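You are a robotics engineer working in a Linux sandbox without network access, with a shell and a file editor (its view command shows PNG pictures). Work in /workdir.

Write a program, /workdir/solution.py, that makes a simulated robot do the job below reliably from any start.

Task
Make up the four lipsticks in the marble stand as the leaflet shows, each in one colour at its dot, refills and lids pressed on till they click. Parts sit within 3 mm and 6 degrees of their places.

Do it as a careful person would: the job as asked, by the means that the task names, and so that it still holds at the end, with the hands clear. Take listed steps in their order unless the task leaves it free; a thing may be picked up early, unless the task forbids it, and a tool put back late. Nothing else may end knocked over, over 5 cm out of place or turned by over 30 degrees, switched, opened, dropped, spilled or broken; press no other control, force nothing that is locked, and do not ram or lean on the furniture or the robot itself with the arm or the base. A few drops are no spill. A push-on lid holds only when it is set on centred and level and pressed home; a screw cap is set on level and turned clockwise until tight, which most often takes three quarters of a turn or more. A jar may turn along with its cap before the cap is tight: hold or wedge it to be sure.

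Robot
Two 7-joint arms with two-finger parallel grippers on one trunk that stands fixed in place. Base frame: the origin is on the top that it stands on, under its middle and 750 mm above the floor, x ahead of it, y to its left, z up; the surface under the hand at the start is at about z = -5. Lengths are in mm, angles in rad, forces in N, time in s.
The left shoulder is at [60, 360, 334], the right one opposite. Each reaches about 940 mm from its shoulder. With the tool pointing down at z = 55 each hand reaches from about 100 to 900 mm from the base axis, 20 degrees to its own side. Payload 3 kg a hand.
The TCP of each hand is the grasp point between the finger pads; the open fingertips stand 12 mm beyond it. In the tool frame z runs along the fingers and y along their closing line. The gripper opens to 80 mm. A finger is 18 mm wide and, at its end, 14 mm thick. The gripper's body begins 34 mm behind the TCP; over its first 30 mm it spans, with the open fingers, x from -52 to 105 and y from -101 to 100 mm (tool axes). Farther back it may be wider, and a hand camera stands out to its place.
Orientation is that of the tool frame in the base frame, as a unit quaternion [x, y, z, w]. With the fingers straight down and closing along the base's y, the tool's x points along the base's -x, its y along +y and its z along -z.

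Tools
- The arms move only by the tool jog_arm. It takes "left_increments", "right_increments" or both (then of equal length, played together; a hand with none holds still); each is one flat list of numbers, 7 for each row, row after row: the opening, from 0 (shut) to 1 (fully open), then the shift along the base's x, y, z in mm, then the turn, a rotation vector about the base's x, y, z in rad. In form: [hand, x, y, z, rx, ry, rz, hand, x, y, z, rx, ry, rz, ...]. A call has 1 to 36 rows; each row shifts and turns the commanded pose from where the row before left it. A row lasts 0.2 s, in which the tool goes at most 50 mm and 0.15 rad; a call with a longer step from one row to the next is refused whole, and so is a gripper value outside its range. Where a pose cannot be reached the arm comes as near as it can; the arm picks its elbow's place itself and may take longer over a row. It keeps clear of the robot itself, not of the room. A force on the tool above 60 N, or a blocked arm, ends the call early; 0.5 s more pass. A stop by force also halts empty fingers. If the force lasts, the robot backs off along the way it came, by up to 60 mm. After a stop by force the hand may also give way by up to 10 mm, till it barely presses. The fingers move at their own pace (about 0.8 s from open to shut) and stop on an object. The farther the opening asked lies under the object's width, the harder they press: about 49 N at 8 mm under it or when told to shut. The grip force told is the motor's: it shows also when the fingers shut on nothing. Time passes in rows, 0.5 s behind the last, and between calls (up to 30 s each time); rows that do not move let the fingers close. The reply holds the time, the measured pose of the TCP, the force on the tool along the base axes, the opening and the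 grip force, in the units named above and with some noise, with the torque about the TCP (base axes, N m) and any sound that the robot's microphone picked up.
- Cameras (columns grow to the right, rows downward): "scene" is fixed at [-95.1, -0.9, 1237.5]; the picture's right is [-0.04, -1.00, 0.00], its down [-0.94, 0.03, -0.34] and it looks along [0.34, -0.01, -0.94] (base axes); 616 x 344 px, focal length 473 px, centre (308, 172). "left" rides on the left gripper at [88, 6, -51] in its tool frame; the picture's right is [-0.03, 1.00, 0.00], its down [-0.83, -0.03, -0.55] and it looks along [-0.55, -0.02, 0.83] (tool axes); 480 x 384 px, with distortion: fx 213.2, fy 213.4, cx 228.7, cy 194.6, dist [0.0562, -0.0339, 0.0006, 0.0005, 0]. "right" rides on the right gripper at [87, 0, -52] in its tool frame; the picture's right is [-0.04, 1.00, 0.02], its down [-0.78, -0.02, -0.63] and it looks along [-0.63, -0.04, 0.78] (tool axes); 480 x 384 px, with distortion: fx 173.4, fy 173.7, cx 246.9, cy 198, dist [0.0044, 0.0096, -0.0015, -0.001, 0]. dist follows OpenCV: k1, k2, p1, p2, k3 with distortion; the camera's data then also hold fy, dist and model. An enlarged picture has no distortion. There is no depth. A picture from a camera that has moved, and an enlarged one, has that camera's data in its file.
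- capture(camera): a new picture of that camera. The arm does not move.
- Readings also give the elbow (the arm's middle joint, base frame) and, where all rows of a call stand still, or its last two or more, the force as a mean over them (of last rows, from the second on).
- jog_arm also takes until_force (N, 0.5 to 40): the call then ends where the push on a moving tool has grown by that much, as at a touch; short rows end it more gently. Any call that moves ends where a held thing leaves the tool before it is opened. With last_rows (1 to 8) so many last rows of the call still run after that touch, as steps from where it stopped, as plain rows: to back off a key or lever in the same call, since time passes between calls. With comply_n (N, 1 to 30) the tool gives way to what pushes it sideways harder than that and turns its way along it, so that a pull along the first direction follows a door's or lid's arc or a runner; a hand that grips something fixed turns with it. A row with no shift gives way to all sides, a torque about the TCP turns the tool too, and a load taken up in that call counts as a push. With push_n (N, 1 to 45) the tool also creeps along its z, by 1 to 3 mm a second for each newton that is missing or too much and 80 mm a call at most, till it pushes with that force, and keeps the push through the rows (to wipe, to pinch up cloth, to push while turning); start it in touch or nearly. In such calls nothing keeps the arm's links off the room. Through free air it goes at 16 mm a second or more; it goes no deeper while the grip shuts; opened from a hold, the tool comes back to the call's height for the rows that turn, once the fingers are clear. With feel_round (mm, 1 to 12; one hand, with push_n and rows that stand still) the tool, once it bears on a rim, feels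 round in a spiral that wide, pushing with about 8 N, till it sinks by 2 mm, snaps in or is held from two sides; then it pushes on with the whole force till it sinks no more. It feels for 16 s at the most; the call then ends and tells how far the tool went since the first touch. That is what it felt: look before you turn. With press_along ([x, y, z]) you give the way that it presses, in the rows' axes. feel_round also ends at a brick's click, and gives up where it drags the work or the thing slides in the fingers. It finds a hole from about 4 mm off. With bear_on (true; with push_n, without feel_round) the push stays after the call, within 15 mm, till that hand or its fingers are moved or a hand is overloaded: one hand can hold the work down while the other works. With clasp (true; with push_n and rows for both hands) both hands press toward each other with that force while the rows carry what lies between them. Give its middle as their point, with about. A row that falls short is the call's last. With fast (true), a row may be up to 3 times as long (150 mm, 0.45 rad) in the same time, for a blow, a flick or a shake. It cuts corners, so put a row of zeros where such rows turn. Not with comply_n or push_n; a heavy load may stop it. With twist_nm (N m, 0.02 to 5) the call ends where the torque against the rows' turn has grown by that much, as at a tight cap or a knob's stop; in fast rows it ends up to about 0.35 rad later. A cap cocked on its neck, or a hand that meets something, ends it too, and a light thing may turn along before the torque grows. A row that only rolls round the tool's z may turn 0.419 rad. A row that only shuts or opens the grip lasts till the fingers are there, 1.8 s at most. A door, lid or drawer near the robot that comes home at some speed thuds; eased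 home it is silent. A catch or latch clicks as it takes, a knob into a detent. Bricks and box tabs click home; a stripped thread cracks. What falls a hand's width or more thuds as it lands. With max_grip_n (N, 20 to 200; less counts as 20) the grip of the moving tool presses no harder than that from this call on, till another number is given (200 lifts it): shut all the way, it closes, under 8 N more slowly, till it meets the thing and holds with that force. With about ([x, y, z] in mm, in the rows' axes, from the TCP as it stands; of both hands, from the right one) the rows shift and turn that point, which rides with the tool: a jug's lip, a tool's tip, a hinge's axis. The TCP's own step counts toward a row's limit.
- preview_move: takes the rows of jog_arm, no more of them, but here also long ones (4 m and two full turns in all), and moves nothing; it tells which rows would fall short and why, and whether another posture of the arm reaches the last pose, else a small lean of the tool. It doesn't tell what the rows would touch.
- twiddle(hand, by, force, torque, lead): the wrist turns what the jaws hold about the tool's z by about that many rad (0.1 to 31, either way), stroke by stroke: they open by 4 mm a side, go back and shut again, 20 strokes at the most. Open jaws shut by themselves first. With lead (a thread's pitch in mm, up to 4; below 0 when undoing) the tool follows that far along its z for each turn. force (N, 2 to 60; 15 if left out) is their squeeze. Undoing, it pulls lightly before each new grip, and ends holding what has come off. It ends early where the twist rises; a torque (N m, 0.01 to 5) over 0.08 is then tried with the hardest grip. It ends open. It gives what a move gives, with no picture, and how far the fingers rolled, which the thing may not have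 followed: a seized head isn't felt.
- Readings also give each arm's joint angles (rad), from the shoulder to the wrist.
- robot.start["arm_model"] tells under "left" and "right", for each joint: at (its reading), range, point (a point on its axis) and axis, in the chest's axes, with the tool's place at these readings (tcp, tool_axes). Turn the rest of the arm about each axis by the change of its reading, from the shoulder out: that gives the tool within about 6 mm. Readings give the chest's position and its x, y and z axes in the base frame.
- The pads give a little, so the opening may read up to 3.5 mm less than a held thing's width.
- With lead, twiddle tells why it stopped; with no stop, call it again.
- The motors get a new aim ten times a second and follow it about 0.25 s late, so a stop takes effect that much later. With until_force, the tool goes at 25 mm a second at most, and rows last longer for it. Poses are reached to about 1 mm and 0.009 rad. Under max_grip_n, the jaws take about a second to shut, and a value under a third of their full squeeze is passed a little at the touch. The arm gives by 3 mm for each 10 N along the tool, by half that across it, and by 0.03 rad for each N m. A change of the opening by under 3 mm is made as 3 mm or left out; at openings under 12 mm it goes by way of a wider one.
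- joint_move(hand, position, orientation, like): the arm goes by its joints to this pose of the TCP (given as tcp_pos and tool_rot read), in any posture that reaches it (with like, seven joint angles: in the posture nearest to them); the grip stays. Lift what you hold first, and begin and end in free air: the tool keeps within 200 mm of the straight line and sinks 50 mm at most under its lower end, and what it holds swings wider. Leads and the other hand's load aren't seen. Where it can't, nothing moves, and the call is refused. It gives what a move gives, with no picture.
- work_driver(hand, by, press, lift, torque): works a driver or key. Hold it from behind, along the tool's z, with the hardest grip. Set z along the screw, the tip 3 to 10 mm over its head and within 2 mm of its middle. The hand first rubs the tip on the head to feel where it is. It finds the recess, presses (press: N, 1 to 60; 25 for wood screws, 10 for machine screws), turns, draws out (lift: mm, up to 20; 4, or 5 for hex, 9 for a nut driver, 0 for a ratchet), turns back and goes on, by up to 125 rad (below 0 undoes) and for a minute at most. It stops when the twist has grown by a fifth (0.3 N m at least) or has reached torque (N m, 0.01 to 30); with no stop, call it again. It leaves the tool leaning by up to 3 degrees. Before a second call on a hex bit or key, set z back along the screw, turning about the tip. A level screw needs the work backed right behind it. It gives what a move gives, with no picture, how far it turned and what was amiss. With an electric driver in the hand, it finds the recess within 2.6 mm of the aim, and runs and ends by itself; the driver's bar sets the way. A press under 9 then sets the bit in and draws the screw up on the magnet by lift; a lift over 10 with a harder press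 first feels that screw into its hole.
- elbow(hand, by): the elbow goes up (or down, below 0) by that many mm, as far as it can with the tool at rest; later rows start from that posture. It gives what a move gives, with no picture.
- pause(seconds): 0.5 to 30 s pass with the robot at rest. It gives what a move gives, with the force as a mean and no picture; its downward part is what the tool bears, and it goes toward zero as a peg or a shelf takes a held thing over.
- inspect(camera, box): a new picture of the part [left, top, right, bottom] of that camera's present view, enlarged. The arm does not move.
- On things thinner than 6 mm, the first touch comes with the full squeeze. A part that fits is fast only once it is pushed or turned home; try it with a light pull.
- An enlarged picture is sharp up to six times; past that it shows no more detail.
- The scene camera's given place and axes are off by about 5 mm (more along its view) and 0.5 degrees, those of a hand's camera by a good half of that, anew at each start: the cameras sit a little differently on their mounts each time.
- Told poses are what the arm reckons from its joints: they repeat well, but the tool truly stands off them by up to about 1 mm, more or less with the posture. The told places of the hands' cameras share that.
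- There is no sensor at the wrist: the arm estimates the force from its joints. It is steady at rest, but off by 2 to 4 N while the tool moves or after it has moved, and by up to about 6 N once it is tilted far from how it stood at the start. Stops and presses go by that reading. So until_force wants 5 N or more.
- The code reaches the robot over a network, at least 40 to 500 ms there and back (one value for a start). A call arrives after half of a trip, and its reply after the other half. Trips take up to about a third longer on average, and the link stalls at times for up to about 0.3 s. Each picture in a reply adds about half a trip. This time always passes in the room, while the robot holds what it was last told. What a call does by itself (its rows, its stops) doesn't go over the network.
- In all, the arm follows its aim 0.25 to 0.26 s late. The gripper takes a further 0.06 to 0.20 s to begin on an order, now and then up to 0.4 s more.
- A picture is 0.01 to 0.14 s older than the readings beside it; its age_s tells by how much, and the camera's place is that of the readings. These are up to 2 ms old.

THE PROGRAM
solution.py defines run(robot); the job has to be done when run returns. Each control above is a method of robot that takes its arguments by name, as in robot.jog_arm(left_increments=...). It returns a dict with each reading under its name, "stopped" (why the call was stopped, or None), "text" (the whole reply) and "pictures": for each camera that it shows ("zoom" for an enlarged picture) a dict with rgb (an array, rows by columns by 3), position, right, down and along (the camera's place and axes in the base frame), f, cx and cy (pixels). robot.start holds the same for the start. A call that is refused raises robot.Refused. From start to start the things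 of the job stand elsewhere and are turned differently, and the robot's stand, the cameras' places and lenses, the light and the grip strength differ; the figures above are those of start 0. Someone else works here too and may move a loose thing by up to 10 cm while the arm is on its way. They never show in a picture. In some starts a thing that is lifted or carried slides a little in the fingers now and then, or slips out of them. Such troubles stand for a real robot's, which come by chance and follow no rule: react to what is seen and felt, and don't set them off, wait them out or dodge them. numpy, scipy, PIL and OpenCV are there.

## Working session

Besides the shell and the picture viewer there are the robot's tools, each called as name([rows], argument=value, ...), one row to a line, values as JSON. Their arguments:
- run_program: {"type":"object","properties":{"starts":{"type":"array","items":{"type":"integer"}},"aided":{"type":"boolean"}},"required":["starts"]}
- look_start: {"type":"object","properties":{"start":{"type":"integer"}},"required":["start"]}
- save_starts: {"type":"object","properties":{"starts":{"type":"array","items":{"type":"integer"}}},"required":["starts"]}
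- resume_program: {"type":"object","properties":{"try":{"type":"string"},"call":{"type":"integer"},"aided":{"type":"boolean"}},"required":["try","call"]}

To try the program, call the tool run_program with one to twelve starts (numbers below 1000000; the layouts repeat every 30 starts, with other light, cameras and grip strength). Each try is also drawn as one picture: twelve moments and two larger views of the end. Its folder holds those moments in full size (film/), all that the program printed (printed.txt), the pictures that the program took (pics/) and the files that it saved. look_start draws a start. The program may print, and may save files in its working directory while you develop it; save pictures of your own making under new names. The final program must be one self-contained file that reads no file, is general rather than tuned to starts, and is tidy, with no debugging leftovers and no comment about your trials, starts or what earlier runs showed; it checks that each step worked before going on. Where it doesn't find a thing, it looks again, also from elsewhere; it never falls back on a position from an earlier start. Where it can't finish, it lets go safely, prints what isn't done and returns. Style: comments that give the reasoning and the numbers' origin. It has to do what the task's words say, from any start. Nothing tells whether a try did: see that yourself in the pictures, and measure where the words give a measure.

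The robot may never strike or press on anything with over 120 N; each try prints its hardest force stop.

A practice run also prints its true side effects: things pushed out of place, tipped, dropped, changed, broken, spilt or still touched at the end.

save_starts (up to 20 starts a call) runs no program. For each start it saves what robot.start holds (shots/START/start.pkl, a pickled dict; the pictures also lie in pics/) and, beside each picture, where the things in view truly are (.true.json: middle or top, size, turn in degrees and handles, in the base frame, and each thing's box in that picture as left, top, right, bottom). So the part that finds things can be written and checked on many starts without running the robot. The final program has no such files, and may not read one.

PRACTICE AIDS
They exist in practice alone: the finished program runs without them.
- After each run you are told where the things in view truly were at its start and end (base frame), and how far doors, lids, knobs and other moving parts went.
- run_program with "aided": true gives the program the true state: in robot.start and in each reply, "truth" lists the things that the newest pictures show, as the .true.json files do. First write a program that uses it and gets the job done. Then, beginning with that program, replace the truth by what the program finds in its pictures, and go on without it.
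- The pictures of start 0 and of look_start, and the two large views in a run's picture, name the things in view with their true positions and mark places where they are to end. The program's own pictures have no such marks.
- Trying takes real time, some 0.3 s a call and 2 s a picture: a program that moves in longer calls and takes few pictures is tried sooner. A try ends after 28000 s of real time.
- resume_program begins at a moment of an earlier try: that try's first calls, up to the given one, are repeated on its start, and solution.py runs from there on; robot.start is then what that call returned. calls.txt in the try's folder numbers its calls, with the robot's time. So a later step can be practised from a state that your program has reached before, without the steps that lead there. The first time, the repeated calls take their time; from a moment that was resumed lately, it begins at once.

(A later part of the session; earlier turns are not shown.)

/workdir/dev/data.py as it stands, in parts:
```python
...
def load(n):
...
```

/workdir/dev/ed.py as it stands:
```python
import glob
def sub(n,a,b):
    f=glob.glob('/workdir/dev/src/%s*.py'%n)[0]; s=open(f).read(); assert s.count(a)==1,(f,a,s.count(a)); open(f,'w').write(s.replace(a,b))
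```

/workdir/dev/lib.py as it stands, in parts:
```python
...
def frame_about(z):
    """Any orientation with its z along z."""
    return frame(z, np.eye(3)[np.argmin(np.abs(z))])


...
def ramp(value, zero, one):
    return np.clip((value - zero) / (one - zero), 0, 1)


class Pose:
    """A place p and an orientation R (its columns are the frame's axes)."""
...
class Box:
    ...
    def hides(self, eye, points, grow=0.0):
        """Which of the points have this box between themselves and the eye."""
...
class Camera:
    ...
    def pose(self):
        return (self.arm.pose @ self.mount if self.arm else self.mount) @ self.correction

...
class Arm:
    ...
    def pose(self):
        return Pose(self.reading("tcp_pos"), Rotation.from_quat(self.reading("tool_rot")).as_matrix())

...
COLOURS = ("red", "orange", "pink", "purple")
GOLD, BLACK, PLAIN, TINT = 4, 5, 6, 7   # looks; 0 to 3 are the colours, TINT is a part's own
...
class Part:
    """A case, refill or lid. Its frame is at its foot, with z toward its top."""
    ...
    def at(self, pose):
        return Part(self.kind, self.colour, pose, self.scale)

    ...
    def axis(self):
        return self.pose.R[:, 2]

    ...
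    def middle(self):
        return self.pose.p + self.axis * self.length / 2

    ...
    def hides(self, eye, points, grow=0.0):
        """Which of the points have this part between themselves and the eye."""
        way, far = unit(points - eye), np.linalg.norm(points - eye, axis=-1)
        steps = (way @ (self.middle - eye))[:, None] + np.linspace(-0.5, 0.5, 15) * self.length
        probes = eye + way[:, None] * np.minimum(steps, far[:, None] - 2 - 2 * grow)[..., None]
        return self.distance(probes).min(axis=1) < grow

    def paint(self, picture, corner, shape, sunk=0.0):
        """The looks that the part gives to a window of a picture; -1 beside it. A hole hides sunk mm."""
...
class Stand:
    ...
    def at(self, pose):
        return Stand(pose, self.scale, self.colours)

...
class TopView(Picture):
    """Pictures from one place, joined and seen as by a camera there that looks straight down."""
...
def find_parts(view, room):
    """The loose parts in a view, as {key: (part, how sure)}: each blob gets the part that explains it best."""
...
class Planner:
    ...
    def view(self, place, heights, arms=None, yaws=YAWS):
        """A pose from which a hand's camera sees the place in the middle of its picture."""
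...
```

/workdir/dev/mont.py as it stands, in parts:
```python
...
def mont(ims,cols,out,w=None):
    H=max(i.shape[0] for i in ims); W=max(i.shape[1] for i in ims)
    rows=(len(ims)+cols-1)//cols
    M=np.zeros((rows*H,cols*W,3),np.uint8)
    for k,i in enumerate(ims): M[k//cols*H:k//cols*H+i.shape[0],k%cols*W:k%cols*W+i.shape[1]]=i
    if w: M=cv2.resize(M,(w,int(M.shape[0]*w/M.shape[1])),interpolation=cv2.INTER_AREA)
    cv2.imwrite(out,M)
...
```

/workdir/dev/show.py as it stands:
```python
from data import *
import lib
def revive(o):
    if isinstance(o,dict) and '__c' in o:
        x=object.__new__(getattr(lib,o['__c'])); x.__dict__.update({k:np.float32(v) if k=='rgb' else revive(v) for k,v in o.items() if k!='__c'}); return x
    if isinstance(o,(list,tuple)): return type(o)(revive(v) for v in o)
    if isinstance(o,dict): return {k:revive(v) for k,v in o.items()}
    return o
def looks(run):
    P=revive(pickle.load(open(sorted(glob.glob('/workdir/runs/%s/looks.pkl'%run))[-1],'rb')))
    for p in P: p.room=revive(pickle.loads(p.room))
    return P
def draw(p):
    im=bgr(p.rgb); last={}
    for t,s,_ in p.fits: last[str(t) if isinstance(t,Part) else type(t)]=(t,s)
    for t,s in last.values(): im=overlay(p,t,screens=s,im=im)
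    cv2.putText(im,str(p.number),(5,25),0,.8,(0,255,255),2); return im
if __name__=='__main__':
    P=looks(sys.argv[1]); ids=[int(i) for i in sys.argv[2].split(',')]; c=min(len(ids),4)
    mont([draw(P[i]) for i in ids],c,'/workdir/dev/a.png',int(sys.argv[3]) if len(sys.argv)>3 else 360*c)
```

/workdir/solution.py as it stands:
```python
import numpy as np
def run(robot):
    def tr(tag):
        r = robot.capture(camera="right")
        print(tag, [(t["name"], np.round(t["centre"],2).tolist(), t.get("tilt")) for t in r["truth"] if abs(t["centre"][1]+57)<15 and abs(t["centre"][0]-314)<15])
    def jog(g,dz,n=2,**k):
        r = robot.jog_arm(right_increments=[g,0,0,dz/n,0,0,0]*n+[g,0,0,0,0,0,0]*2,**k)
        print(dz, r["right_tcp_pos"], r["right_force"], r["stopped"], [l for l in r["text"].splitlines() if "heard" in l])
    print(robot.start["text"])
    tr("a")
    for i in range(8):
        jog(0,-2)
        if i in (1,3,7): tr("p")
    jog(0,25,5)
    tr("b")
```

View /workdir/dev/a.png

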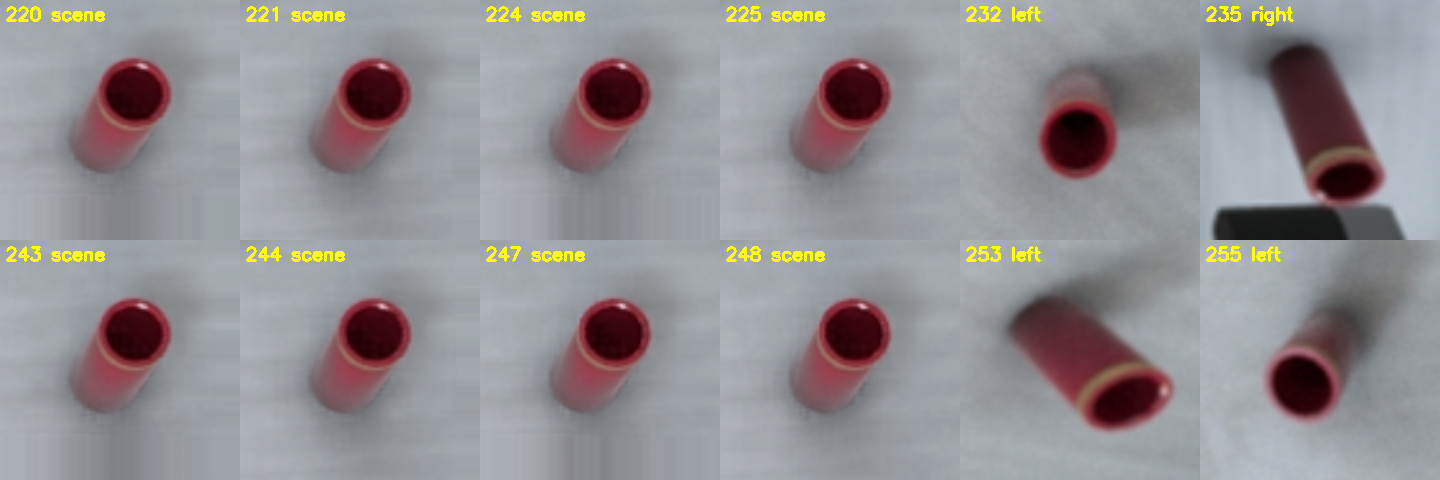

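```bash
cd /workdir/dev; cat lib.py; cat > u3.py <<'E'
from show import *
import lib
def cached(run,ids):
    f='/workdir/dev/sel_%s_%s.pkl'%(run,hash(tuple(ids))%99999)
    if not os.path.exists(f): P=looks(run); pickle.dump({i:P[i] for i in ids},open(f,'wb'))
    return pickle.load(open(f,'rb'))
G=lib.find_parts.__globals__
_fit=G['fit']; _ex=G['explain']; S={}
def ex(*a):
    g=_ex(*a); S.clear(); S.update({id(x[2]):(x[0]/g[0][0],x[1]) for x in g}); print('  blob',COLOURS[a[2]],len(a[3])); return g
def ft(t,*a,**k):
    r=_fit(t,*a,**k)
    if id(t) in S: print('     ',t,t.middle.round(),t.axis.round(1),'rel %.2f share %.2f'%S[id(t)],'sup %.2f'%r[1])
    return r
G['fit']=ft; G['explain']=ex
def find(ps,mid,rad):
    room=ps[0].room; room.leaflet=room.leaflet.at(room.leaflet.pose); mid=np.array(mid,float)
    v=TopView(ps,mid[:2]-rad,mid[:2]+rad,room.table+10,.8 if rad>=150 else .6); print([p.number for p in ps])
    r=lib.find_parts(v,room); print('  =>',[(str(p),p.middle.round().tolist(),p.axis.round(1).tolist(),round(s,2)) for p,s in r.values()]); return v
if __name__=='__main__':
    P=cached('039_start2',[220,232,253,255,259,260])
    for p in P.values(): find([p],(469,-203),150)
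E
python3 u3.py
```

```text
"""Make up four lipsticks in the marble stand."""

import collections
import contextlib
import dataclasses
import functools
import itertools
import re

import cv2
import numpy as np
from scipy import ndimage
from scipy.optimize import least_squares
from scipy.spatial.transform import Rotation

# ---------------------------------------------------------------- geometry

UP = np.array([0.0, 0.0, 1.0])
HANDS = ("left", "right")


def unit(v):
    v = np.asarray(v, float)
    return v / np.maximum(np.linalg.norm(v, axis=-1, keepdims=True), 1e-9)


def dot(a, b):
    return np.sum(a * b, axis=-1)


def turn(vector):
    """Rotation matrix of a rotation vector."""
    return Rotation.from_rotvec(vector).as_matrix()


def turn_between(start, end):
    """Rotation vector, in base axes, that takes one orientation to another."""
    return Rotation.from_matrix(end @ start.T).as_rotvec()


def swing(a, b):
    """The smallest rotation that takes direction a to direction b."""
    return turn(unit(np.cross(a, b)) * angle_between(a, b))


def angle_between(a, b):
    return float(np.arctan2(np.linalg.norm(np.cross(a, b)), a @ b))


def heading(angle):
    return np.array([np.cos(angle), np.sin(angle), 0.0])


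def frame(z, x):
    """Orientation with its z along z and its x as near to x as can be."""
    z = unit(z)
    y = unit(np.cross(z, x))
    return np.column_stack([np.cross(y, z), y, z])


def frame_about(z):
    """Any orientation with its z along z."""
    return frame(z, np.eye(3)[np.argmin(np.abs(z))])


def ball(middle, radius):
    return middle + radius * unit([way for way in itertools.product((-1, 0, 1), repeat=3) if any(way)])


def ramp(value, zero, one):
    return np.clip((value - zero) / (one - zero), 0, 1)


class Pose:
    """A place p and an orientation R (its columns are the frame's axes)."""

    def __init__(self, p, R):
        self.p, self.R = np.array(p, float), np.array(R, float)

    def __matmul__(self, inner):
        return Pose(self.p + self.R @ inner.p, self.R @ inner.R)

    def inverse(self):
        return Pose(-self.R.T @ self.p, self.R.T)

    def world(self, points):
        return np.asarray(points, float) @ self.R.T + self.p

    def local(self, points):
        return (np.asarray(points, float) - self.p) @ self.R

    def shifted(self, by):
        return Pose(self.p + by, self.R)

    def near(self, other, mm, rad):
        return np.linalg.norm(self.p - other.p) < mm and np.linalg.norm(turn_between(self.R, other.R)) < rad


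class Box:
    def __init__(self, pose, half):
        self.pose, self.half = pose, np.array(half, float)

    @classmethod
    def between(cls, low, high):
        low, high = np.array(low, float), np.array(high, float)
        return cls(Pose((low + high) / 2, np.eye(3)), np.abs(high - low) / 2)

    def carried(self, pose):
        return Box(pose @ self.pose, self.half)

    def distance(self, points):
        """Signed distance: below zero inside."""
        x, y, z = np.moveaxis(np.abs(self.pose.local(points)) - self.half, -1, 0)
        outside = np.sqrt(np.maximum(x, 0) ** 2 + np.maximum(y, 0) ** 2 + np.maximum(z, 0) ** 2)
        return outside + np.minimum(np.maximum(np.maximum(x, y), z), 0)

    def edges(self, step=1e6):
        """Points along the edges; with no step, the corners."""
        lines = [np.linspace(-h, h, int(np.ceil(2 * h / step)) + 1) for h in self.half]
        grid = np.stack(np.meshgrid(*lines), axis=-1).reshape(-1, 3)
        return self.pose.world(grid[np.isclose(np.abs(grid), self.half).sum(axis=1) >= 2])

    def hides(self, eye, points, grow=0.0):
        """Which of the points have this box between themselves and the eye."""
        start = self.pose.local(eye)
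        way = self.pose.local(points) - start
        way = np.where(np.abs(way) < 1e-9, 1e-9, way)
        a, b = (-self.half - grow - start) / way, (self.half + grow - start) / way
        enter, leave = np.minimum(a, b).max(axis=-1), np.maximum(a, b).min(axis=-1)
        return (enter < leave) & (enter < 1) & (leave > 0)


# -------------------------------------------------------------- kinematics

# Link lengths, as the joint points of robot.start["arm_model"] give them.
UPPER_ARM, FOREARM, ELBOW_OFFSET, WRIST_OFFSET, TOOL_LENGTH = 316.0, 384.0, 82.5, 88.0, 207.0

# Balls that cover the links, as they look in the pictures: (link, place on it, radius).
BALLS = [("post", (0, 0, -305), 92), ("post", (0, 0, -225), 80), ("post", (0, 0, -140), 68),
         ("post", (0, -65, 0), 70), ("post", (0, 65, 0), 70), ("upper", (0, 0, 115), 68),
         ("upper", (0, 0, 220), 65), ("fore", (0, -50, 0), 65), ("fore", (0, 50, 0), 65),
         ("fore", (-82, 0, 95), 65), ("wrist", (0, 10, -195), 62), ("wrist", (0, 65, -95), 50),
         ("wrist", (0, 70, 0), 62), ("wrist", (0, 0, 0), 58), ("tool", (0, 0, -30), 54), ("tool", (0, 0, 50), 52)]
BALL_RADII = np.array([radius for _, _, radius in BALLS], float)


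class Kinematics:
    """One arm's joints. The left arm is the right one mirrored in y."""

    def __init__(self, start, hand):
        model = start["arm_model"][hand]
        self.mirror = np.array([1.0, -1.0 if hand == "left" else 1.0, 1.0])
        self.shoulder = np.array(start["chest position"]) + model["point"][0]
        self.low, self.high = np.array(model["range"]).T

    def margin(self, joints):
        """How far the nearest joint is from its stop."""
        return np.minimum(joints - self.low, self.high - joints).min(axis=-1)

    def forward(self, joints):
        """For rows of joint angles: the TCP, the tool's axes and the middles of the links' balls."""
        joints = np.atleast_2d(joints)
        turns = [turn(np.outer(joints[:, k], [0.0, 1.0, 0.0] if k % 2 else UP)) for k in range(7)]
        post, _, upper, fore, _, wrist, tool = itertools.accumulate(turns, np.matmul)
        elbow = upper @ [ELBOW_OFFSET, 0, UPPER_ARM]
        carpus = elbow + fore @ [-ELBOW_OFFSET, 0, FOREARM]
        flange = carpus + wrist @ [-WRIST_OFFSET, 0, 0]
        links = {"post": (0, post), "upper": (0, upper), "fore": (elbow, fore),
                 "wrist": (carpus, fore @ turns[4]), "tool": (flange, tool)}
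        balls = np.stack([links[link][0] + links[link][1] @ place for link, place, _ in BALLS], axis=1)
        return (self.shoulder + (flange + tool[..., 2] * TOOL_LENGTH) * self.mirror,
                tool * np.outer(self.mirror, self.mirror), self.shoulder + balls * self.mirror)

    def postures(self, pose, margin=0.04):
        """All postures that reach a pose, in closed form for a sweep of the last joint."""
        x, y, z = (pose.R * np.outer(self.mirror, self.mirror)).T
        j7, bend, side = (g.ravel() for g in np.meshgrid(
            np.arange(self.low[6], self.high[6], 0.04), [1.0, -1.0], [1.0, -1.0]))
        outward = np.outer(np.sin(j7), y) - np.outer(np.cos(j7), x)
        axis6 = np.outer(np.sin(j7), x) + np.outer(np.cos(j7), y)
        wrist = (pose.p - self.shoulder) * self.mirror - TOOL_LENGTH * z - WRIST_OFFSET * outward
        span, way = np.linalg.norm(wrist, axis=1), unit(wrist)
        a, b = np.hypot(UPPER_ARM, ELBOW_OFFSET), np.hypot(FOREARM, ELBOW_OFFSET)
        kink_a, kink_b = np.arctan(ELBOW_OFFSET / UPPER_ARM), np.arctan(ELBOW_OFFSET / FOREARM)
        with np.errstate(invalid="ignore", divide="ignore"):   # out of reach gives NaN
            j4 = np.pi + kink_a + kink_b - np.arccos((a * a + b * b - span ** 2) / (2 * a * b))
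            off_line = np.arccos((b * b + span ** 2 - a * a) / (2 * b * span)) + kink_b
            along, across = dot(way, outward), way @ z
            slope = np.arctan2(across, along) + bend * np.arccos(np.cos(off_line) / np.hypot(along, across))
            axis5 = np.cos(slope)[:, None] * outward + np.outer(np.sin(slope), z)
            axis4 = unit(np.cross(way, axis5))
            axis3 = np.cos(j4)[:, None] * axis5 - np.sin(j4)[:, None] * np.cross(axis4, axis5)
            j1 = np.arctan2(side * axis3[:, 1], side * axis3[:, 0])
            j2 = side * np.arccos(np.clip(axis3[:, 2], -1, 1))
            axis2 = np.column_stack([-np.sin(j1), np.cos(j1), 0 * j1])
            j3 = np.arctan2(dot(np.cross(axis2, axis4), axis3), dot(axis2, axis4))
            j5 = np.arctan2(dot(np.cross(axis4, axis6), axis5), dot(axis4, axis6))
            j6 = (np.pi - slope) % (2 * np.pi) - np.pi / 2
            joints = np.column_stack([j1, j2, j3, j4, j5, j6, j7])
            return joints[self.margin(joints) > margin]

    def strain(self, joints):
        """A cost for postures: joints near their stops, and an elbow swung out sideways."""
        room = np.minimum(joints - self.low, self.high - joints)
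        # The arm is straight, and cannot follow a line, well before joint 4 meets its stop.
        room[:, 3] = np.minimum(room[:, 3], joints[:, 3] - 0.55)
        sideways = np.sin(joints[:, 1]) * np.sin(joints[:, 2])
        return (np.sum(np.maximum(1 - room / 0.45, 0) ** 2, axis=1) * 3 + 2.5 * sideways ** 2
                + 0.12 * joints[:, 2] ** 2 + 0.04 * joints[:, 4] ** 2)


# ---------------------------------------------------------- arms and cameras

FULL_OPENING = 80.0
FINGERTIP = 12.0    # the fingertips stand this far beyond the TCP
PAD_HALF = 9.0      # half a finger's width
THINNEST = 7.0      # a refill's stem is 12 mm or more, and the pads give by up to 3.5
TOUCH = 7.0         # N; the force reading drifts by up to 4 N in a move


class Setback(Exception):
    """A step did not work; the job looks again and goes on from what it sees."""


class Lost(Setback):
    """The room is not as it was thought to be, so all of it has to be looked at again."""


class Blocked(Setback):
    """No grip on a part has room."""


class Picture:
    """An undistorted picture and the pose of its camera."""

    def __init__(self, rgb, f, centre, pose, tool=None, blinds=()):
        self.rgb, self.f, self.centre = rgb, f, np.array(centre, float)
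        self.pose, self.tool = pose, tool
        self.blinds = list(blinds)   # boxes of the camera's own gripper
        self.size = np.array(rgb.shape[1::-1])
        self.level = np.percentile(rgb[::8, ::8].max(axis=-1), 65)   # about the table's brightness

    def project(self, points):
        local = self.pose.local(points)
        return self.centre + self.f * local[..., :2] / np.maximum(local[..., 2:], 1.0)

    def edge(self, points, tangents):
        """Pixels and normals of edge points; the normals point out of an anticlockwise outline."""
        pixels = self.project(points)
        return pixels, unit(self.project(points + 0.01 * tangents) - pixels)[:, ::-1] * [-1, 1]

    def rays(self, pixels):
        flat = (np.asarray(pixels, float) - self.centre) / self.f
        return unit(flat @ self.pose.R[:, :2].T + self.pose.R[:, 2])

    def on_level(self, pixels, z):
        rays = self.rays(pixels)
        return self.pose.p + rays * (z - self.pose.p[2]) / np.minimum(rays[..., 2:], -0.02)

    def pixel_size(self, point):
        """Millimetres per pixel at a point."""
        return max(self.pose.local(point)[2], 1.0) / self.f

    def shows(self, points, border=2):
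        pixels = self.project(points)
        seen = np.all((pixels > border) & (pixels < self.size - 1 - border), axis=-1)
        for box in self.blinds:
            seen &= ~box.hides(self.pose.p, points, 0.5)
        return seen

    def sample(self, pixels):
        """Colours at a grid of pixel places."""
        return cv2.remap(self.rgb, np.float32(pixels), None, cv2.INTER_LINEAR,
                         borderMode=cv2.BORDER_REPLICATE)


class Camera:
    """Takes enlarged pictures, and corrects their told poses by what was measured."""

    def __init__(self, link, name, arm=None):
        self.link, self.name, self.arm = link, name, arm
        self.lens = link.call("capture", camera=name)["pictures"][name]
        self.size = np.array(self.lens["rgb"].shape[1::-1], float)
        self.correction = Pose(np.zeros(3), np.eye(3))
        self.gain = np.ones(3, np.float32)
        self.mounts = []
        self.note_mount(self.lens)

    @staticmethod
    def told(data):
        axes = np.column_stack([data["right"], data["down"], data["along"]])
        return Pose(data["position"], Rotation.from_matrix(axes).as_matrix())

    def note_mount(self, data):
        """The tool's turn is told to 3 digits only, so the mount is a mean over the first pictures."""
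        if len(self.mounts) < 9:
            self.mounts.append(self.arm.pose.inverse() @ self.told(data) if self.arm else self.told(data))
            self.mount = Pose(np.mean([m.p for m in self.mounts], axis=0),
                              Rotation.from_matrix([m.R for m in self.mounts]).mean().as_matrix())

    @property
    def pose(self):
        return (self.arm.pose @ self.mount if self.arm else self.mount) @ self.correction

    def pixels(self, points):
        """Where points lie in the plain view; good enough to aim an enlargement."""
        local = self.pose.local(points)
        return [self.lens["cx"], self.lens["cy"]] + self.lens["f"] * local[..., :2] / np.maximum(local[..., 2:], 1.0)

    def take(self, middle=None, zoom=1.0):
        half = self.size / 2 / np.clip(zoom, 1.0, 6.0)
        middle = half if middle is None else np.clip(middle, half, self.size - half)
        box = [int(round(v)) for v in (*(middle - half), *(middle + half))]
        data = self.link.call("inspect", camera=self.name, box=box)["pictures"]["zoom"]
        self.note_mount(data)
        tool = self.told(data) @ self.mount.inverse() if self.arm else None
        blinds = [b.carried(tool) for b in self.arm.blinds()] if self.arm else []
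        # cx and cy count from the picture's corner, array indices from the first pixel's middle.
        return Picture(np.float32(data["rgb"]) * self.gain, data["f"], (data["cx"] - 0.5, data["cy"] - 0.5),
                       self.told(data) @ self.correction, tool, blinds)

    def look_at(self, *groups):
        """The closest picture that holds all these groups of points."""
        pixels = np.clip(self.pixels(np.vstack(groups)), 0, self.size)
        low, high = pixels.min(axis=0), pixels.max(axis=0)
        return self.take((low + high) / 2, np.min(self.size / (high - low + 1)))

    def tiles(self, places, detail):
        """Overlapping pictures of the places, at about detail mm a pixel."""
        zoom = np.clip(np.linalg.norm(places.mean(axis=0) - self.pose.p) / self.lens["f"] / detail, 1, 6)
        pixels, span = self.pixels(places), self.size / zoom
        low, high = np.clip([pixels.min(axis=0), pixels.max(axis=0)], 0, self.size)
        counts = np.maximum(np.ceil((high - low - span) / (0.94 * span)), 0).astype(int) + 1
        middles = itertools.product(*map(np.linspace, low + span / 2, high - span / 2, counts))
        return [self.take(middle, zoom) for middle in middles if (np.abs(pixels - middle) < span / 2).all(axis=1).any()]

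    def balance(self, pictures, places, tint=(1.0, 1.0, 1.0)):
< truncated lines 338-1889 >
...ok

    def approach(self, key, plan):
        """Bring a hand before a loose part, and plan anew after a close look at it."""
        for looks in range(4):
            option = plan(self.room.loose[key])
            if not option:
                raise Blocked(f"there is no room for a hand at the {self.room.loose[key]}")
            option.arm.let_go(max(option.opening, 26))   # so that the fingers do not hide the part
            if looks and is_before(option.arm, option.poses[1]):
                break
            self.mover.go(option)
            if looks < 3:
                self.planner.spurned.append(option.poses[1])
                self.eyes.look_closely(option.arm, key)
                self.planner.spurned.pop()
        option.arm.let_go(option.opening)
        option.arm.line(backed(option.poses[1], 42))
        return option

    def nudge(self, key):
        """Push a part, slowly and with no more than a touch, to where there is more room round it."""
        option = self.approach(key, self.planner.nudge)
        part, arm, (_, start, *_, end) = self.room.loose[key], option.arm, option.poses
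        self.planner.spurned.append(start)
        if arm.feel_to(start, 5.0) < 3:
            arm.feel_to(end, 3.0)
            self.room.loose[key] = part.at(part.pose.shifted((arm.pose.p - start.p) * [1, 1, 0]))
        arm.line(backed(arm.pose, HOVER), 10.0)

    def pick(self, key):
        option = self.approach(key, self.planner.grasp)
        part, arm, (hover, grip, clear, lifted) = self.room.loose[key], option.arm, option.poses
        if arm.feel_to(grip, 5.0) < 3:
            arm.close_on(part, option.grip.span, option.grip.squeeze)
        if not arm.load:
            self.planner.spurned.append(grip)
            arm.let_go(option.opening)
            arm.line(hover)
            raise Setback(f"the {arm.hand} hand did not get hold of the {part}")
        del self.room.loose[key]
        for goal, step in ((clear, 5.0), (lifted, 15.0)):
            arm.line(goal, step)
        arm.check_hold()

    def put_down(self, arm):
        """Set the held part on a free piece of the table, from where it can be taken in a better grip."""
        option = self.planner.free_place(arm)
        if not option:
            raise Setback(f"there is no free place for the {arm.load}")
        above, down = option.poses
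        self.mover.go(option)
        arm.line(down.shifted(20 * UP))
        arm.feel_to(down.shifted(-4 * UP), 2.5)
        self.room.loose[arm.load.key] = arm.held
        arm.let_go(option.opening)
        arm.line(above)

    def hand_over(self, giver):
        """A part that was taken by its foot goes to the other hand, which takes it by its top."""
        taker = self.mover.partner(giver)
        postures = self.planner.handover(giver)
        if not postures:
            return self.put_down(giver)
        width = 2 * giver.load.radius
        self.mover.park(taker)
        taker.let_go(width + 2 * PLAYS[0])
        for arm, posture in zip((giver, taker), postures):
            self.mover.travel(arm, posture)
            giver.check_hold()
        hover = taker.pose
        self.eyes.see_load(giver, taker.camera.look_at(ball(giver.held.middle, 42)))
        part = giver.held
        grip = Pose(part.pose.world(UP * top_grip_height(part)), frame(-part.axis, hover.R[:, 0]))
        gap = Hand(taker, grip.p, grip.R, taker.opening).gap_to(Hand(giver, giver.pose.p, giver.pose.R, giver.opening))[0]
        if gap < 2 or not hover.near(backed(grip, HOVER), 25, 0.25):
            raise Setback(f"the {part} has shifted in the {giver.hand} hand")
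        taker.line(backed(grip, 42))
        if taker.feel_to(grip, 5.0) < 3:
            taker.close_on(part, width)
        if not taker.load:
            taker.let_go(width + 2 * PLAYS[0])
            taker.line(backed(grip, HOVER))
            raise Setback(f"the {taker.hand} hand did not get hold of the {part}")
        giver.let_go(width + 2 * PLAYS[1])
        giver.line(backed(giver.pose, 40))
        taker.check_hold()

    def press(self, arm):
        """Push down in steps, each mm of which adds about 3 N, until it clicks; then take the push off."""
        for _ in range(18):
            spare = HARDEST_PRESS - arm.force[2]
            if self.link.clicked or spare < 3:
                break
            arm.jog(-UP * (2 if spare > 10 else 1), np.zeros(3), 2, rest=2)
        if arm.aim.p[2] < arm.pose.p[2]:
            arm.jog((arm.pose.p[2] - arm.aim.p[2]) * UP, np.zeros(3), 3)
        return self.link.clicked

    def press_lid(self, arm, top):
        """A lid's smooth wall may slide through the pads before it clicks, so the shut fingertips press on its top."""
        touching, opening = Pose(top + TIP_REACH * UP, frame(-UP, arm.pose.R[:, 0])), arm.opening
        arm.line(touching.shifted(10 * UP), 12.0)
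        arm.set_opening(0)
        arm.feel_to(touching.shifted(-4 * UP), 1.2)
        self.press(arm)
        arm.line(touching.shifted(10 * UP), 5.0)
        arm.let_go(opening)
        return self.link.clicked

    def come_off(self, arm, key):
        """Rise from a seated part. Should it cling to a pad, it is wiped off while its hole still guides it."""
        rise = 8.0   # half the depth of a hole
        raised = arm.pose.shifted(rise * UP)
        arm.line(raised, 4.0, rest=1)
        for stroke in (6, 8, 10, 10):   # 10 mm keep the fingers off the neighbours
            if not self.eyes.has_risen(arm, key, rise):
                break
            for side in (1, -1, 0):
                arm.line(raised.shifted(side * stroke * raised.R[:, 0]), 4.0)

    def lower_in(self, arm, home, above):
        """Slide the held part into its seat; a refill, whose soft bullet cannot be pressed on, until it clicks."""
        part, mouth = arm.load, self.planner.mouth(arm.load)
        arm.line(home.shifted((mouth + 10) * UP))
        arm.line(home.shifted((mouth + 3) * UP), 4.0, rest=2)
        arm.check_hold()
        self.link.clicked = False
        arm.feel_to(home.shifted(-4 * UP), 2.5)
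        arm.check_hold()
        # Holes, cases and sleeves are all over 14 mm deep; the clicks lie in the last few.
        deep_enough = home.p[2] + (3 if part.kind == "case" else 7)
        if deep_enough < arm.pose.p[2] < home.p[2] + mouth + 2:
            arm.feel_for_hole()
        gone_in = arm.pose.p[2] < deep_enough
        if not gone_in or (part.kind == "refill" and not self.press(arm)):
            arm.line(Pose([*arm.pose.p[:2], above.p[2]], arm.pose.R), 8.0)
            raise Setback(f"the {part} did not " + ("click" if gone_in else "go in"))

    def insert(self, arm):
        part, option = arm.load, self.planner.insertion(arm, arm.load)
        if not option:
            return self.put_down(arm)
        above, _, planned = option.poses
        self.mover.go(option)
        self.planner.spurned.append(planned)
        foot = self.eyes.see_seat(arm)
        home = setting_down(arm.load, foot, UP, planned.R)
        if not (held_by_top(arm.load) and home.near(planned, 5, 0.06)):
            self.planner.spurned.pop()
            raise Setback(f"the {part} has shifted in the {arm.hand} hand")
        self.lower_in(arm, home, above)
        arm.let_go(option.opening)
        self.come_off(arm, part.key)
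        fast = part.kind != "lid" or self.link.clicked or self.press_lid(arm, foot + part.length * UP)
        arm.line(home.shifted(HOVER * UP), 12.0)
        if not fast:
            self.room.loose[part.key] = self.room.stand.seat(*part.key)
            raise Setback(f"the {part} did not click")
        self.planner.spurned.pop()
        self.room.seated.add(part.key)
        self.eyes.check_home(arm, part.key)

    def next_part(self, keys):
        """Lying parts next to the stand go first, before tall ones in it are in the hand's way."""
        def rank(key):
            part = self.room.loose[key]
            option = self.planner.grasp(part)
            return (not option, self.setbacks[key] // 3, bool(option) and option.grip.squeeze < 200,
                    abs(part.axis[2]) > 0.75, self.room.stand.box.distance(part.middle))
        return min(keys, key=rank)

    def bring_home(self, key):
        """From wherever the part is: take it, turn it over or shift it as needed, and put it in."""
        for _ in range(8):
            holder = next((arm for arm in self.arms if arm.load), None)
            if not holder:
                try:
                    self.pick(key)
                except Blocked:
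                    self.make_room(key)
            elif holder.load.key != key or self.setbacks[key] % 4 == 3:
                self.setbacks[key] += holder.load.key == key   # a grip that keeps failing is given up once
                self.put_down(holder)
            elif held_by_top(holder.load):
                self.insert(holder)
            else:
                self.hand_over(holder)
            if key in self.room.seated:
                return
        raise Setback("no grip leads on")

    def make_room(self, key):
        part = self.room.loose[key]
        neighbours = [other for other in self.room.loose.values()
                      if other is not part and other.distance(part.surface()).min() < 30 and self.planner.grasp(other)]
        if neighbours:
            self.pick(min(neighbours, key=lambda other: other.distance(part.middle)).key)
        else:
            self.nudge(key)

    def find_all(self):
        """Every part has to be known, if only so that no hand runs into it."""
        wanted = {key for key in self.eyes.missing() if self.setbacks[key] < MOST_SETBACKS}
        for attempt in range(4):
            if self.stale or (attempt and wanted & self.eyes.missing()):
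                self.eyes.survey()
                self.stale = False
            self.eyes.search(wanted)
        for key in wanted & self.eyes.missing():
            self.setbacks[key] = MOST_SETBACKS

    def recover(self, setback):
        """Note what the hands still hold, and lift them clear."""
        print(f"Setback: {setback}.")
        for arm in self.arms:
            if arm.load and arm.opening < THINNEST:
                arm.let_go(FULL_OPENING / 2)
            if arm.pose.p[2] < self.room.table + 110:
                arm.line(Pose([*arm.pose.p[:2], self.room.table + 120], arm.pose.R))
        if isinstance(setback, Blocked):   # with nothing else left, what failed before gets another chance
            self.planner.spurned.clear()
        self.stale |= isinstance(setback, (Lost, Blocked)) or bool(self.eyes.missing())

    def due(self):
        """The parts still to do in the first of the leaflet's steps that is not finished."""
        for step, kind in enumerate(KINDS):
            keys = [(kind, colour) for colour in range(4)
                    if (kind, colour) not in self.room.seated and self.setbacks[kind, colour] < MOST_SETBACKS
                    and all((below, colour) in self.room.seated for below in KINDS[:step])]
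            if keys:
                return keys
        return []

    def work(self):
        while keys := self.due():
            key = next((arm.load.key for arm in self.arms if arm.load and arm.load.key in keys), None)
            try:
                if self.stale or not key:
                    self.find_all()
                if key or set(keys) & set(self.room.loose):
                    key = key or self.next_part([k for k in keys if k in self.room.loose])
                    self.bring_home(key)
            except Setback as setback:
                self.setbacks[key or keys[0]] += 2 if isinstance(setback, Blocked) else 1
                self.recover(setback)

    def prepare(self):
        for _ in range(3):
            try:
                for arm in self.arms:
                    arm.line(Pose([*arm.pose.p[:2], 400], arm.pose.R), 40.0)
                self.eyes.get_to_know()
                return True
            except Setback as setback:
                print(f"Setback: {setback}.")
        return False

    def finish(self):
        """Leave nothing in the hands, take them clear, and tell what is not done."""
        for arm in self.arms:
            try:
                if arm.load:
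                    self.put_down(arm)
                self.mover.park(arm)
            except Setback as setback:
                self.recover(setback)
        done = self.room.seated - self.room.doubtful
        undone = [f"{COLOURS[colour]} {kind}" for kind in KINDS for colour in range(4) if (kind, colour) not in done]
        print("Not in place: " + ", ".join(undone) + "." if undone else "All four lipsticks are made up.")


def run(robot):
    job = Job(robot)
    if job.prepare():
        job.work()
    job.finish()
[220]
  blob red 1104
      red case [ 474. -205.   17.] [-0. -0. -1.] rel 1.00 share 0.72 sup 0.42
      red lid [ 471. -202.   23.] [0. 0. 1.] rel 0.99 share 0.60 sup 0.35
      red lid [ 475. -205.   23.] [-0. -0. -1.] rel 0.86 share 0.80 sup 0.54
      red case [ 478. -207.   11.] [ 0.9 -0.5  0. ] rel 0.84 share 0.45 sup 0.42
  => [('red case', [475.0, -205.0, 17.0], [0.0, 0.0, -1.0], np.float64(1.14))]
[232]
  blob red 977
      red case [ 466. -206.   17.] [-0. -0. -1.] rel 1.00 share 0.66 sup 0.51
      red lid [ 468. -203.   23.] [0. 0. 1.] rel 0.93 share 0.50 sup 0.39
      red lid [ 465. -207.   23.] [-0. -0. -1.] rel 0.85 share 0.85 sup 0.33
  => [('red case', [467.0, -206.0, 17.0], [0.0, 0.0, -1.0], np.float64(1.17))]
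[253]
  blob red 1353
      red lid [ 469. -205.   23.] [0. 0. 1.] rel 1.00 share 0.68 sup 0.58
      red lid [ 469. -204.   23.] [-0. -0. -1.] rel 0.99 share 0.89 sup 0.65
      red lid [ 463. -224.   11.] [0.3 0.9 0. ] rel 0.93 share 0.71 sup 0.43
      red lid [ 464. -222.   11.] [-0.3 -0.9  0. ] rel 0.91 share 0.86 sup 0.41
  => [('red lid', [470.0, -203.0, 23.0], [0.0, 0.0, -1.0], np.float64(1.54))]
[255]
  blob red 770
      red case [ 464. -200.   17.] [-0. -0. -1.] rel 1.00 share 0.50 sup 0.40
  => [('red case', [463.0, -198.0, 17.0], [0.0, 0.0, -1.0], np.float64(0.9))]
[259]
  blob red 1192
      red case [ 460. -202.   17.] [-0. -0. -1.] rel 1.00 share 0.71 sup 0.53
      red case [ 451. -201.   11.] [-1.  0.  0.] rel 0.90 share 0.62 sup 0.39
      red lid [ 467. -202.   23.] [0. 0. 1.] rel 0.86 share 0.45 sup 0.48
      red lid [ 459. -200.   11.] [-1.  0.  0.] rel 0.82 share 0.54 sup 0.20
  blob red 90
  => [('red case', [463.0, -201.0, 17.0], [0.0, 0.0, -1.0], np.float64(1.24))]
[260]
  blob red 1159
      red case [ 428. -241.   17.] [-0. -0. -1.] rel 1.00 share 0.75 sup 0.49
      red lid [ 423. -240.   23.] [0. 0. 1.] rel 0.95 share 0.52 sup 0.37
      red case [ 439. -242.   11.] [ 1.  -0.2  0. ] rel 0.89 share 0.66 sup 0.34
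      red lid [ 435. -241.   11.] [-1.   0.2  0. ] rel 0.85 share 0.52 sup 0.27
      red lid [ 431. -240.   11.] [ 1.  -0.2  0. ] rel 0.84 share 0.59 sup 0.24
  => [('red case', [430.0, -240.0, 17.0], [0.0, 0.0, -1.0], np.float64(1.24))]
```

```bash
cd /workdir/dev; cat reg.py; sed -n '/^def likeness/,/^def /p' src/50*| head -30; cat build.sh
```

```text
# regression of find_parts on the first survey + first hand searches of logged runs
from show import *
import json,re
def truth(s):
    T=[]
    for f in glob.glob('/workdir/shots/%d/pics/*.true.json'%(s%30)):
        j=json.load(open(f)); j=j if isinstance(j,list) else j.get('things',j)
        for t in j:
            if t['name'] in('lipstick case','lipstick refill','lipstick lid') and all(t['centre']!=u['centre'] for u in T): T.append(t)
    return T
def cases(run):
    f='/workdir/dev/cache_%s.pkl'%run
    if os.path.exists(f): return pickle.load(open(f,'rb'))
    P=looks(run); L=open('/workdir/runs/%s/log.txt'%run).read(); first=int(re.search(r'#(\d+)',L[L.index('PICK'):]).group(1))
    early=[p for p in P if p.call<first]; room=P[len(early)].room; groups=[]
    for p in early:
        if groups and groups[-1][-1].call==p.call-1 and groups[-1][-1].cam==p.cam: groups[-1].append(p)
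        else: groups.append([p])
    k=max(i for i,g in enumerate(groups) if g[0].cam=='scene' and len(g)==1)
    G=[[g for g in groups[:k] if g[0].cam=='scene'][-1]]+groups[k+1:]
    l=room.leaflet
    room.leaflet=l.at(l.pose) if hasattr(l,'pose') else Leaflet(l.foot,2*l.box.half[0])
    for g in G:
        for p in g: p.rgb=np.uint8(p.rgb); p.room=p.fits=None
    pickle.dump((room,G),open(f,'wb')); return room,G
def one(run):
    s=int(run.split('start')[1]); T=truth(s); room,G=cases(run); out=[]
    for g in G:
        for p in g: p.rgb=np.float32(p.rgb)
        if g[0].cam=='scene': v=TopView(g,*WORK_AREA,room.table+10,.8)
        else:
            c=np.mean([p.on_level(p.size/2,room.table) for p in g],axis=0); v=TopView(g,c[:2]-210,c[:2]+210,room.table+10,.8)
        def inside(pts):
            cc,rr=np.int32(np.clip(v.project(pts),0,v.size-1)).T; return np.mean(v.valid[rr,cc]&v.shows(pts))
        F=[(p,q) for p,q in find_parts(v,room).values() if inside(p.surface())>.9]; o=[]
        for t in T:
            m=[(p,q) for p,q in F if np.linalg.norm(p.middle-t['centre'])<20]
            if not m:
                if inside(ball(np.array(t['centre']),30))==1: o.append('miss:%s%s'%(t['name'][9:],[int(x) for x in t['centre'][:2]]))
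            elif not(t['name'].endswith(m[0][0].kind) and abs(np.degrees(angle_between(m[0][0].axis,UP))-t['tilt'])<30 and np.linalg.norm(m[0][0].middle-t['centre'])<8): o.append('WRONG:%s as %s %s'%(t['name'][9:],m[0][0],m[0][0].axis))
        o+=['EXTRA:%s%s%.2f'%(p,p.middle.round(),q) for p,q in F if all(np.linalg.norm(p.middle-t['centre'])>20 for t in T)]
        out.append('%s%d/%.2f %s'%(g[0].cam[0],len(F),min([q for _,q in F],default=0),' '.join(o)))
    return run+' T%d '%len(T)+'| '.join(out)
if __name__=='__main__':
    from multiprocessing import Pool
    runs=sys.argv[1:] or list({os.path.basename(d).split('start')[1]:os.path.basename(d) for d in sorted(glob.glob('/workdir/runs/*')) if os.path.exists(d+'/looks.pkl')}.values())
    with Pool(2) as p:
        for r in p.imap(one,runs): print(r,flush=True)
def likeness(rgb, level, palest=0.14):
    """How much each pixel is like each look (last axis), from 0 to 1. level is the table's brightness."""
    hsv = cv2.cvtColor(np.float32(rgb).reshape(-1, 1, 3), cv2.COLOR_RGB2HSV).reshape(rgb.shape)
    hue, saturation, value = (hsv[..., 0] - 180) % 360 + 180, hsv[..., 1], hsv[..., 2]
    coloured = ramp(saturation, palest, 0.32) * ramp(saturation * value, 7, 20)
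    # Balanced on the marble, the hues run purple 265, pink 328, red 353, orange 380 and
    # gold 402. Pink is paler than red and gold paler than orange, so those borders slant.
    borders = [245, 295, 352 - 16 * saturation, 368, 380 + 14 * saturation, 432]
    past = [ramp(hue - border, -3, 3) for border in borders]
    purple, pink, red, orange, gold = (coloured * (a - b) for a, b in zip(past, past[1:]))
    black = ramp(value / level, 0.62, 0.3) * (1 - coloured)
    return np.stack([red, orange, pink, purple, gold, black, 0 * black], axis=-1)


class Edges:
    """Where a picture shows a thing's edges, searched up to reach mm from where they are expected."""

    def __init__(self, picture, thing, reach, screens=()):
        points, normals, looks = thing.outline(picture)
        places = thing.pose.world(points)
        keep = (looks[:, 0] != looks[:, 1]) & picture.shows(places, 4)
        for screen in screens:
            keep &= ~screen.hides(picture.pose.p, places, 1.0)
        self.picture, self.points, self.normals = picture, points[keep], normals[keep]
        self.mm = picture.pixel_size(thing.middle)
        self.pixels, self.weights = picture.project(places[keep]), np.zeros(keep.sum())
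        if keep.any():
            self.search(looks[keep], reach / self.mm)

    def search(self, looks, reach):
#!/bin/sh
cd /workdir && cat dev/src/*.py > dev/lib.py && cat dev/lib.py $@ > solution.py && python3 -c "import ast;ast.parse(open('solution.py').read())"
```

```bash
cd /workdir/dev; R=$(ls cache_*.pkl | sed 's/cache_//;s/.pkl//'); ./build.sh dev/dbg.py; python3 reg.py $R > reg0.txt; python3 - <<'E'
from ed import sub
sub('60','''    windows = {look: cv2.getRectSubPix(evidence[colour if look == TINT else look], (2 * (half + play) + 1,) * 2,
                                       tuple(np.float64(corner + half))) for look in (TINT, GOLD, BLACK)}
    windows[PLAIN] = np.maximum(windows[TINT], -0.1)   # a bore shows the part's colour, or is dark
''','''    tint, gold, black, value = (cv2.getRectSubPix(plane, (2 * (half + play) + 1,) * 2, tuple(np.float64(corner + half)))
                                for plane in (evidence[colour], evidence[GOLD], evidence[BLACK], view.value))
    # A bore is black, or has the part's colour at half its brightness; that tells it from a closed end.
    shaded = ramp(value / np.float32(np.percentile(view.value[blob[:, 1], blob[:, 0]], 85)), 0.8, 0.5)
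    windows = {TINT: tint, GOLD: gold, BLACK: black, PLAIN: np.maximum(tint * (0.4 + 1.3 * shaded), -0.1)}
''')
sub('60','''        if possible and not room.leaflet.box.hides(view.pose.p, part.middle, -2.0):
''','''        if possible and not room.leaflet.box.hides(view.pose.p, part.middle, -2.0):
            odds *= 0.8 if part.key in room.seated else 1.0
''')
E
./build.sh dev/dbg.py; python3 u3.py | grep -E '=>|^\['; python3 reg.py $R > reg1.txt; diff reg0.txt reg1.txt | cut -c1-200
```

```text
[220]
  => [('red lid', [470.0, -202.0, 23.0], [0.0, 0.0, -1.0], np.float64(1.58))]
[232]
  => [('red lid', [469.0, -202.0, 23.0], [0.0, 0.0, -1.0], np.float64(1.84))]
[253]
  => [('red lid', [470.0, -203.0, 23.0], [0.0, 0.0, -1.0], np.float64(1.65))]
[255]
  => [('red lid', [470.0, -204.0, 23.0], [0.0, 0.0, -1.0], np.float64(0.99))]
[259]
  => [('red lid', [469.0, -202.0, 23.0], [0.0, 0.0, -1.0], np.float64(1.33))]
[260]
  => [('red lid', [422.0, -240.0, 23.0], [0.0, 0.0, 1.0], np.float64(0.89))]
2,6c2,6
< 015_start1 T12 s12/1.39 
< 015_start2 T12 s9/1.42 miss:case[152, 12] miss:case[176, -37] miss:case[116, 155]| r2/1.37 miss:case[152, 12]| l2/1.25 
< 015_start3 T12 s11/1.39 miss:case[161, -33]| r1/1.74 | l1/1.37 
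< 016_start5 T12 s11/1.40 miss:case[185, -69]| l2/1.27 
< 017_start14 T12 s12/1.30 
---
> 015_start1 T12 s12/1.33 
> 015_start2 T12 s9/1.42 miss:case[152, 12] miss:case[176, -37] miss:case[116, 155]| r2/1.42 miss:case[152, 12]| l2/1.27 
> 015_start3 T12 s11/1.39 miss:case[161, -33]| r1/1.84 | l1/1.37 
> 016_start5 T12 s11/1.39 miss:case[185, -69]| l2/1.31 
> 017_start14 T12 s12/1.28 
8,11c8,11
< 017_start7 T12 s11/0.97 miss:case[194, -162]| l0/0.00 | l3/1.55 
< 017_start8 T12 s10/1.39 miss:case[153, 57] miss:case[159, -156]| l2/1.37 | l2/1.32 | l3/1.39 | l3/1.51 | l1/1.55 | r3/1.50 
< 023_start10 T12 s11/1.23 miss:case[208, 165]| r2/1.33 
< 023_start18 T12 s12/1.33 
---
> 017_start7 T12 s12/0.86 | l0/0.00 | l3/1.56 
> 017_start8 T12 s10/1.39 miss:case[153, 57] miss:case[159, -156]| l2/1.36 | l2/1.20 | l3/1.39 | l3/1.51 | l1/1.59 | r3/1.55 
> 023_start10 T12 s11/1.14 miss:case[208, 165]| r2/1.38 
> 023_start18 T12 s12/1.34 
13,15c13,15
< 023_start27 T12 s11/1.22 miss:case[185, -38]| r0/0.00 | l3/0.97 | l4/1.38 | l0/0.00 | l1/1.56 | r3/1.57 | l4/1.37 | r0/0.00 | l1/1.42 | r0/0.00 | l0/0.00 
< 023_start6 T12 s11/1.22 miss:case[226, -37]| l1/1.71 | l5/1.43 | r5/1.33 
< 023_start9 T12 s11/1.45 miss:refill[525, 105]
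---
> 023_start27 T12 s11/1.22 miss:case[185, -38]| r0/0.00 | l3/0.97 | l4/1.38 | l0/0.00 | l1/1.64 | r3/1.65 | l4/1.37 | r0/0.00 | l1/1.44 | r0/0.00 | l0/0.00 
> 023_start6 T12 s11/1.22 miss:case[226, -37]| l1/1.76 | l5/1.43 | r5/1.33 
> 023_start9 T12 s11/1.53 miss:refill[525, 105]
```

```bash
cd /workdir/dev; python3 - <<'E'
from u3 import *
P=cached('039_start2',[220,232,253,255,259,260]); ims=[]
for i,m in ((259,(469,-203)),(260,(422,-240)),(255,(469,-203))):
    v=find([P[i]],m,60); ims+= [bgr(v.rgb), bgr(255*v.like[...,[0,4,2]])]
mont([cv2.resize(i,(240,240)) for i in ims],6,'a.png',1440)
E
```

```text
[259]
  blob red 2115
      red lid [ 468. -202.   23.] [0. 0. 1.] rel 1.00 share 0.46 sup 0.48
      red lid [ 468. -202.   23.] [-0. -0. -1.] rel 0.98 share 0.66 sup 0.76
      red lid [ 459. -200.   11.] [-1.  0.  0.] rel 0.95 share 0.54 sup 0.19
      red case [ 460. -201.   17.] [-0. -0. -1.] rel 0.92 share 0.72 sup 0.43
      red lid [ 454. -200.   11.] [1. 0. 0.] rel 0.91 share 0.45 sup 0.20
  => [('red lid', [469.0, -202.0, 23.0], [0.0, 0.0, -1.0], np.float64(1.42))]
[260]
  blob red 2058
      red lid [ 423. -240.   23.] [0. 0. 1.] rel 1.00 share 0.53 sup 0.36
      red lid [ 423. -240.   23.] [-0. -0. -1.] rel 0.90 share 0.71 sup 0.72
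      red lid [ 435. -241.   11.] [-1.   0.2  0. ] rel 0.90 share 0.52 sup 0.25
      red lid [ 430. -241.   11.] [1. 0. 0.] rel 0.86 share 0.58 sup 0.13
      red case [ 429. -241.   17.] [-0. -0. -1.] rel 0.84 share 0.76 sup 0.46
  => [('red lid', [420.0, -240.0, 23.0], [0.0, 0.0, -1.0], np.float64(1.43))]
[255]
  blob red 1369
      red lid [ 470. -203.   23.] [-0. -0. -1.] rel 1.00 share 0.76 sup 0.25
  => [('red lid', [470.0, -204.0, 23.0], [0.0, 0.0, -1.0], np.float64(1.01))]
```

View /workdir/dev/a.png

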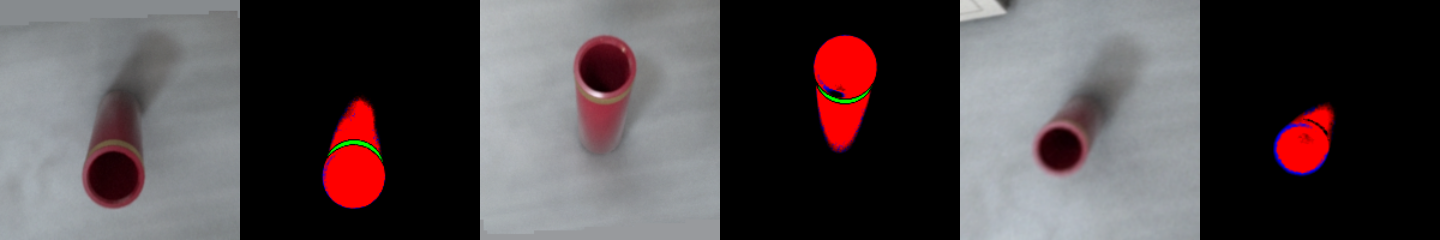

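```bash
cd /workdir/dev; python3 - <<'E'
from u3 import *
P=cached('039_start2',[220,232,253,255,259,260]); ims=[]
v=find([P[260]],(422,-240),60); sc=P[260].room.stand.scale
for ax in (UP,-UP):
    p=Part('lid',0,None,sc); p.pose=Pose(np.array([420,-240,23.])-ax*p.length/2,frame_about(ax)); c=p.paint(v,(0,0),v.valid.shape)
    ims.append(np.uint8(np.dstack([c==PLAIN,c==GOLD,c==TINT])*255)); print([(l,(c==l).sum(),v.value[c==l].mean().round() if (c==l).any() else 0) for l in (PLAIN,GOLD,TINT)])
print(np.percentile(v.value[v.like[...,0]>.5],[15,50,85]))
mont([cv2.resize(i,(240,240)) for i in ims+[bgr(v.rgb)]],3,'a.png',720)
E
```

```text
[260]
  blob red 2058
      red lid [ 423. -240.   23.] [0. 0. 1.] rel 1.00 share 0.53 sup 0.36
      red lid [ 423. -240.   23.] [-0. -0. -1.] rel 0.90 share 0.71 sup 0.72
      red lid [ 435. -241.   11.] [-1.   0.2  0. ] rel 0.90 share 0.52 sup 0.25
      red lid [ 430. -241.   11.] [1. 0. 0.] rel 0.86 share 0.58 sup 0.13
      red case [ 429. -241.   17.] [-0. -0. -1.] rel 0.84 share 0.76 sup 0.46
  => [('red lid', [420.0, -240.0, 23.0], [0.0, 0.0, -1.0], np.float64(1.43))]
[(6, np.int64(0), 0), (4, np.int64(91), np.float32(115.0)), (7, np.int64(3880), np.float32(112.0))]
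[(6, np.int64(1454), np.float32(63.0)), (4, np.int64(203), np.float32(140.0)), (7, np.int64(2472), np.float32(141.0))]
[ 50.58 127.65 151.25]
```

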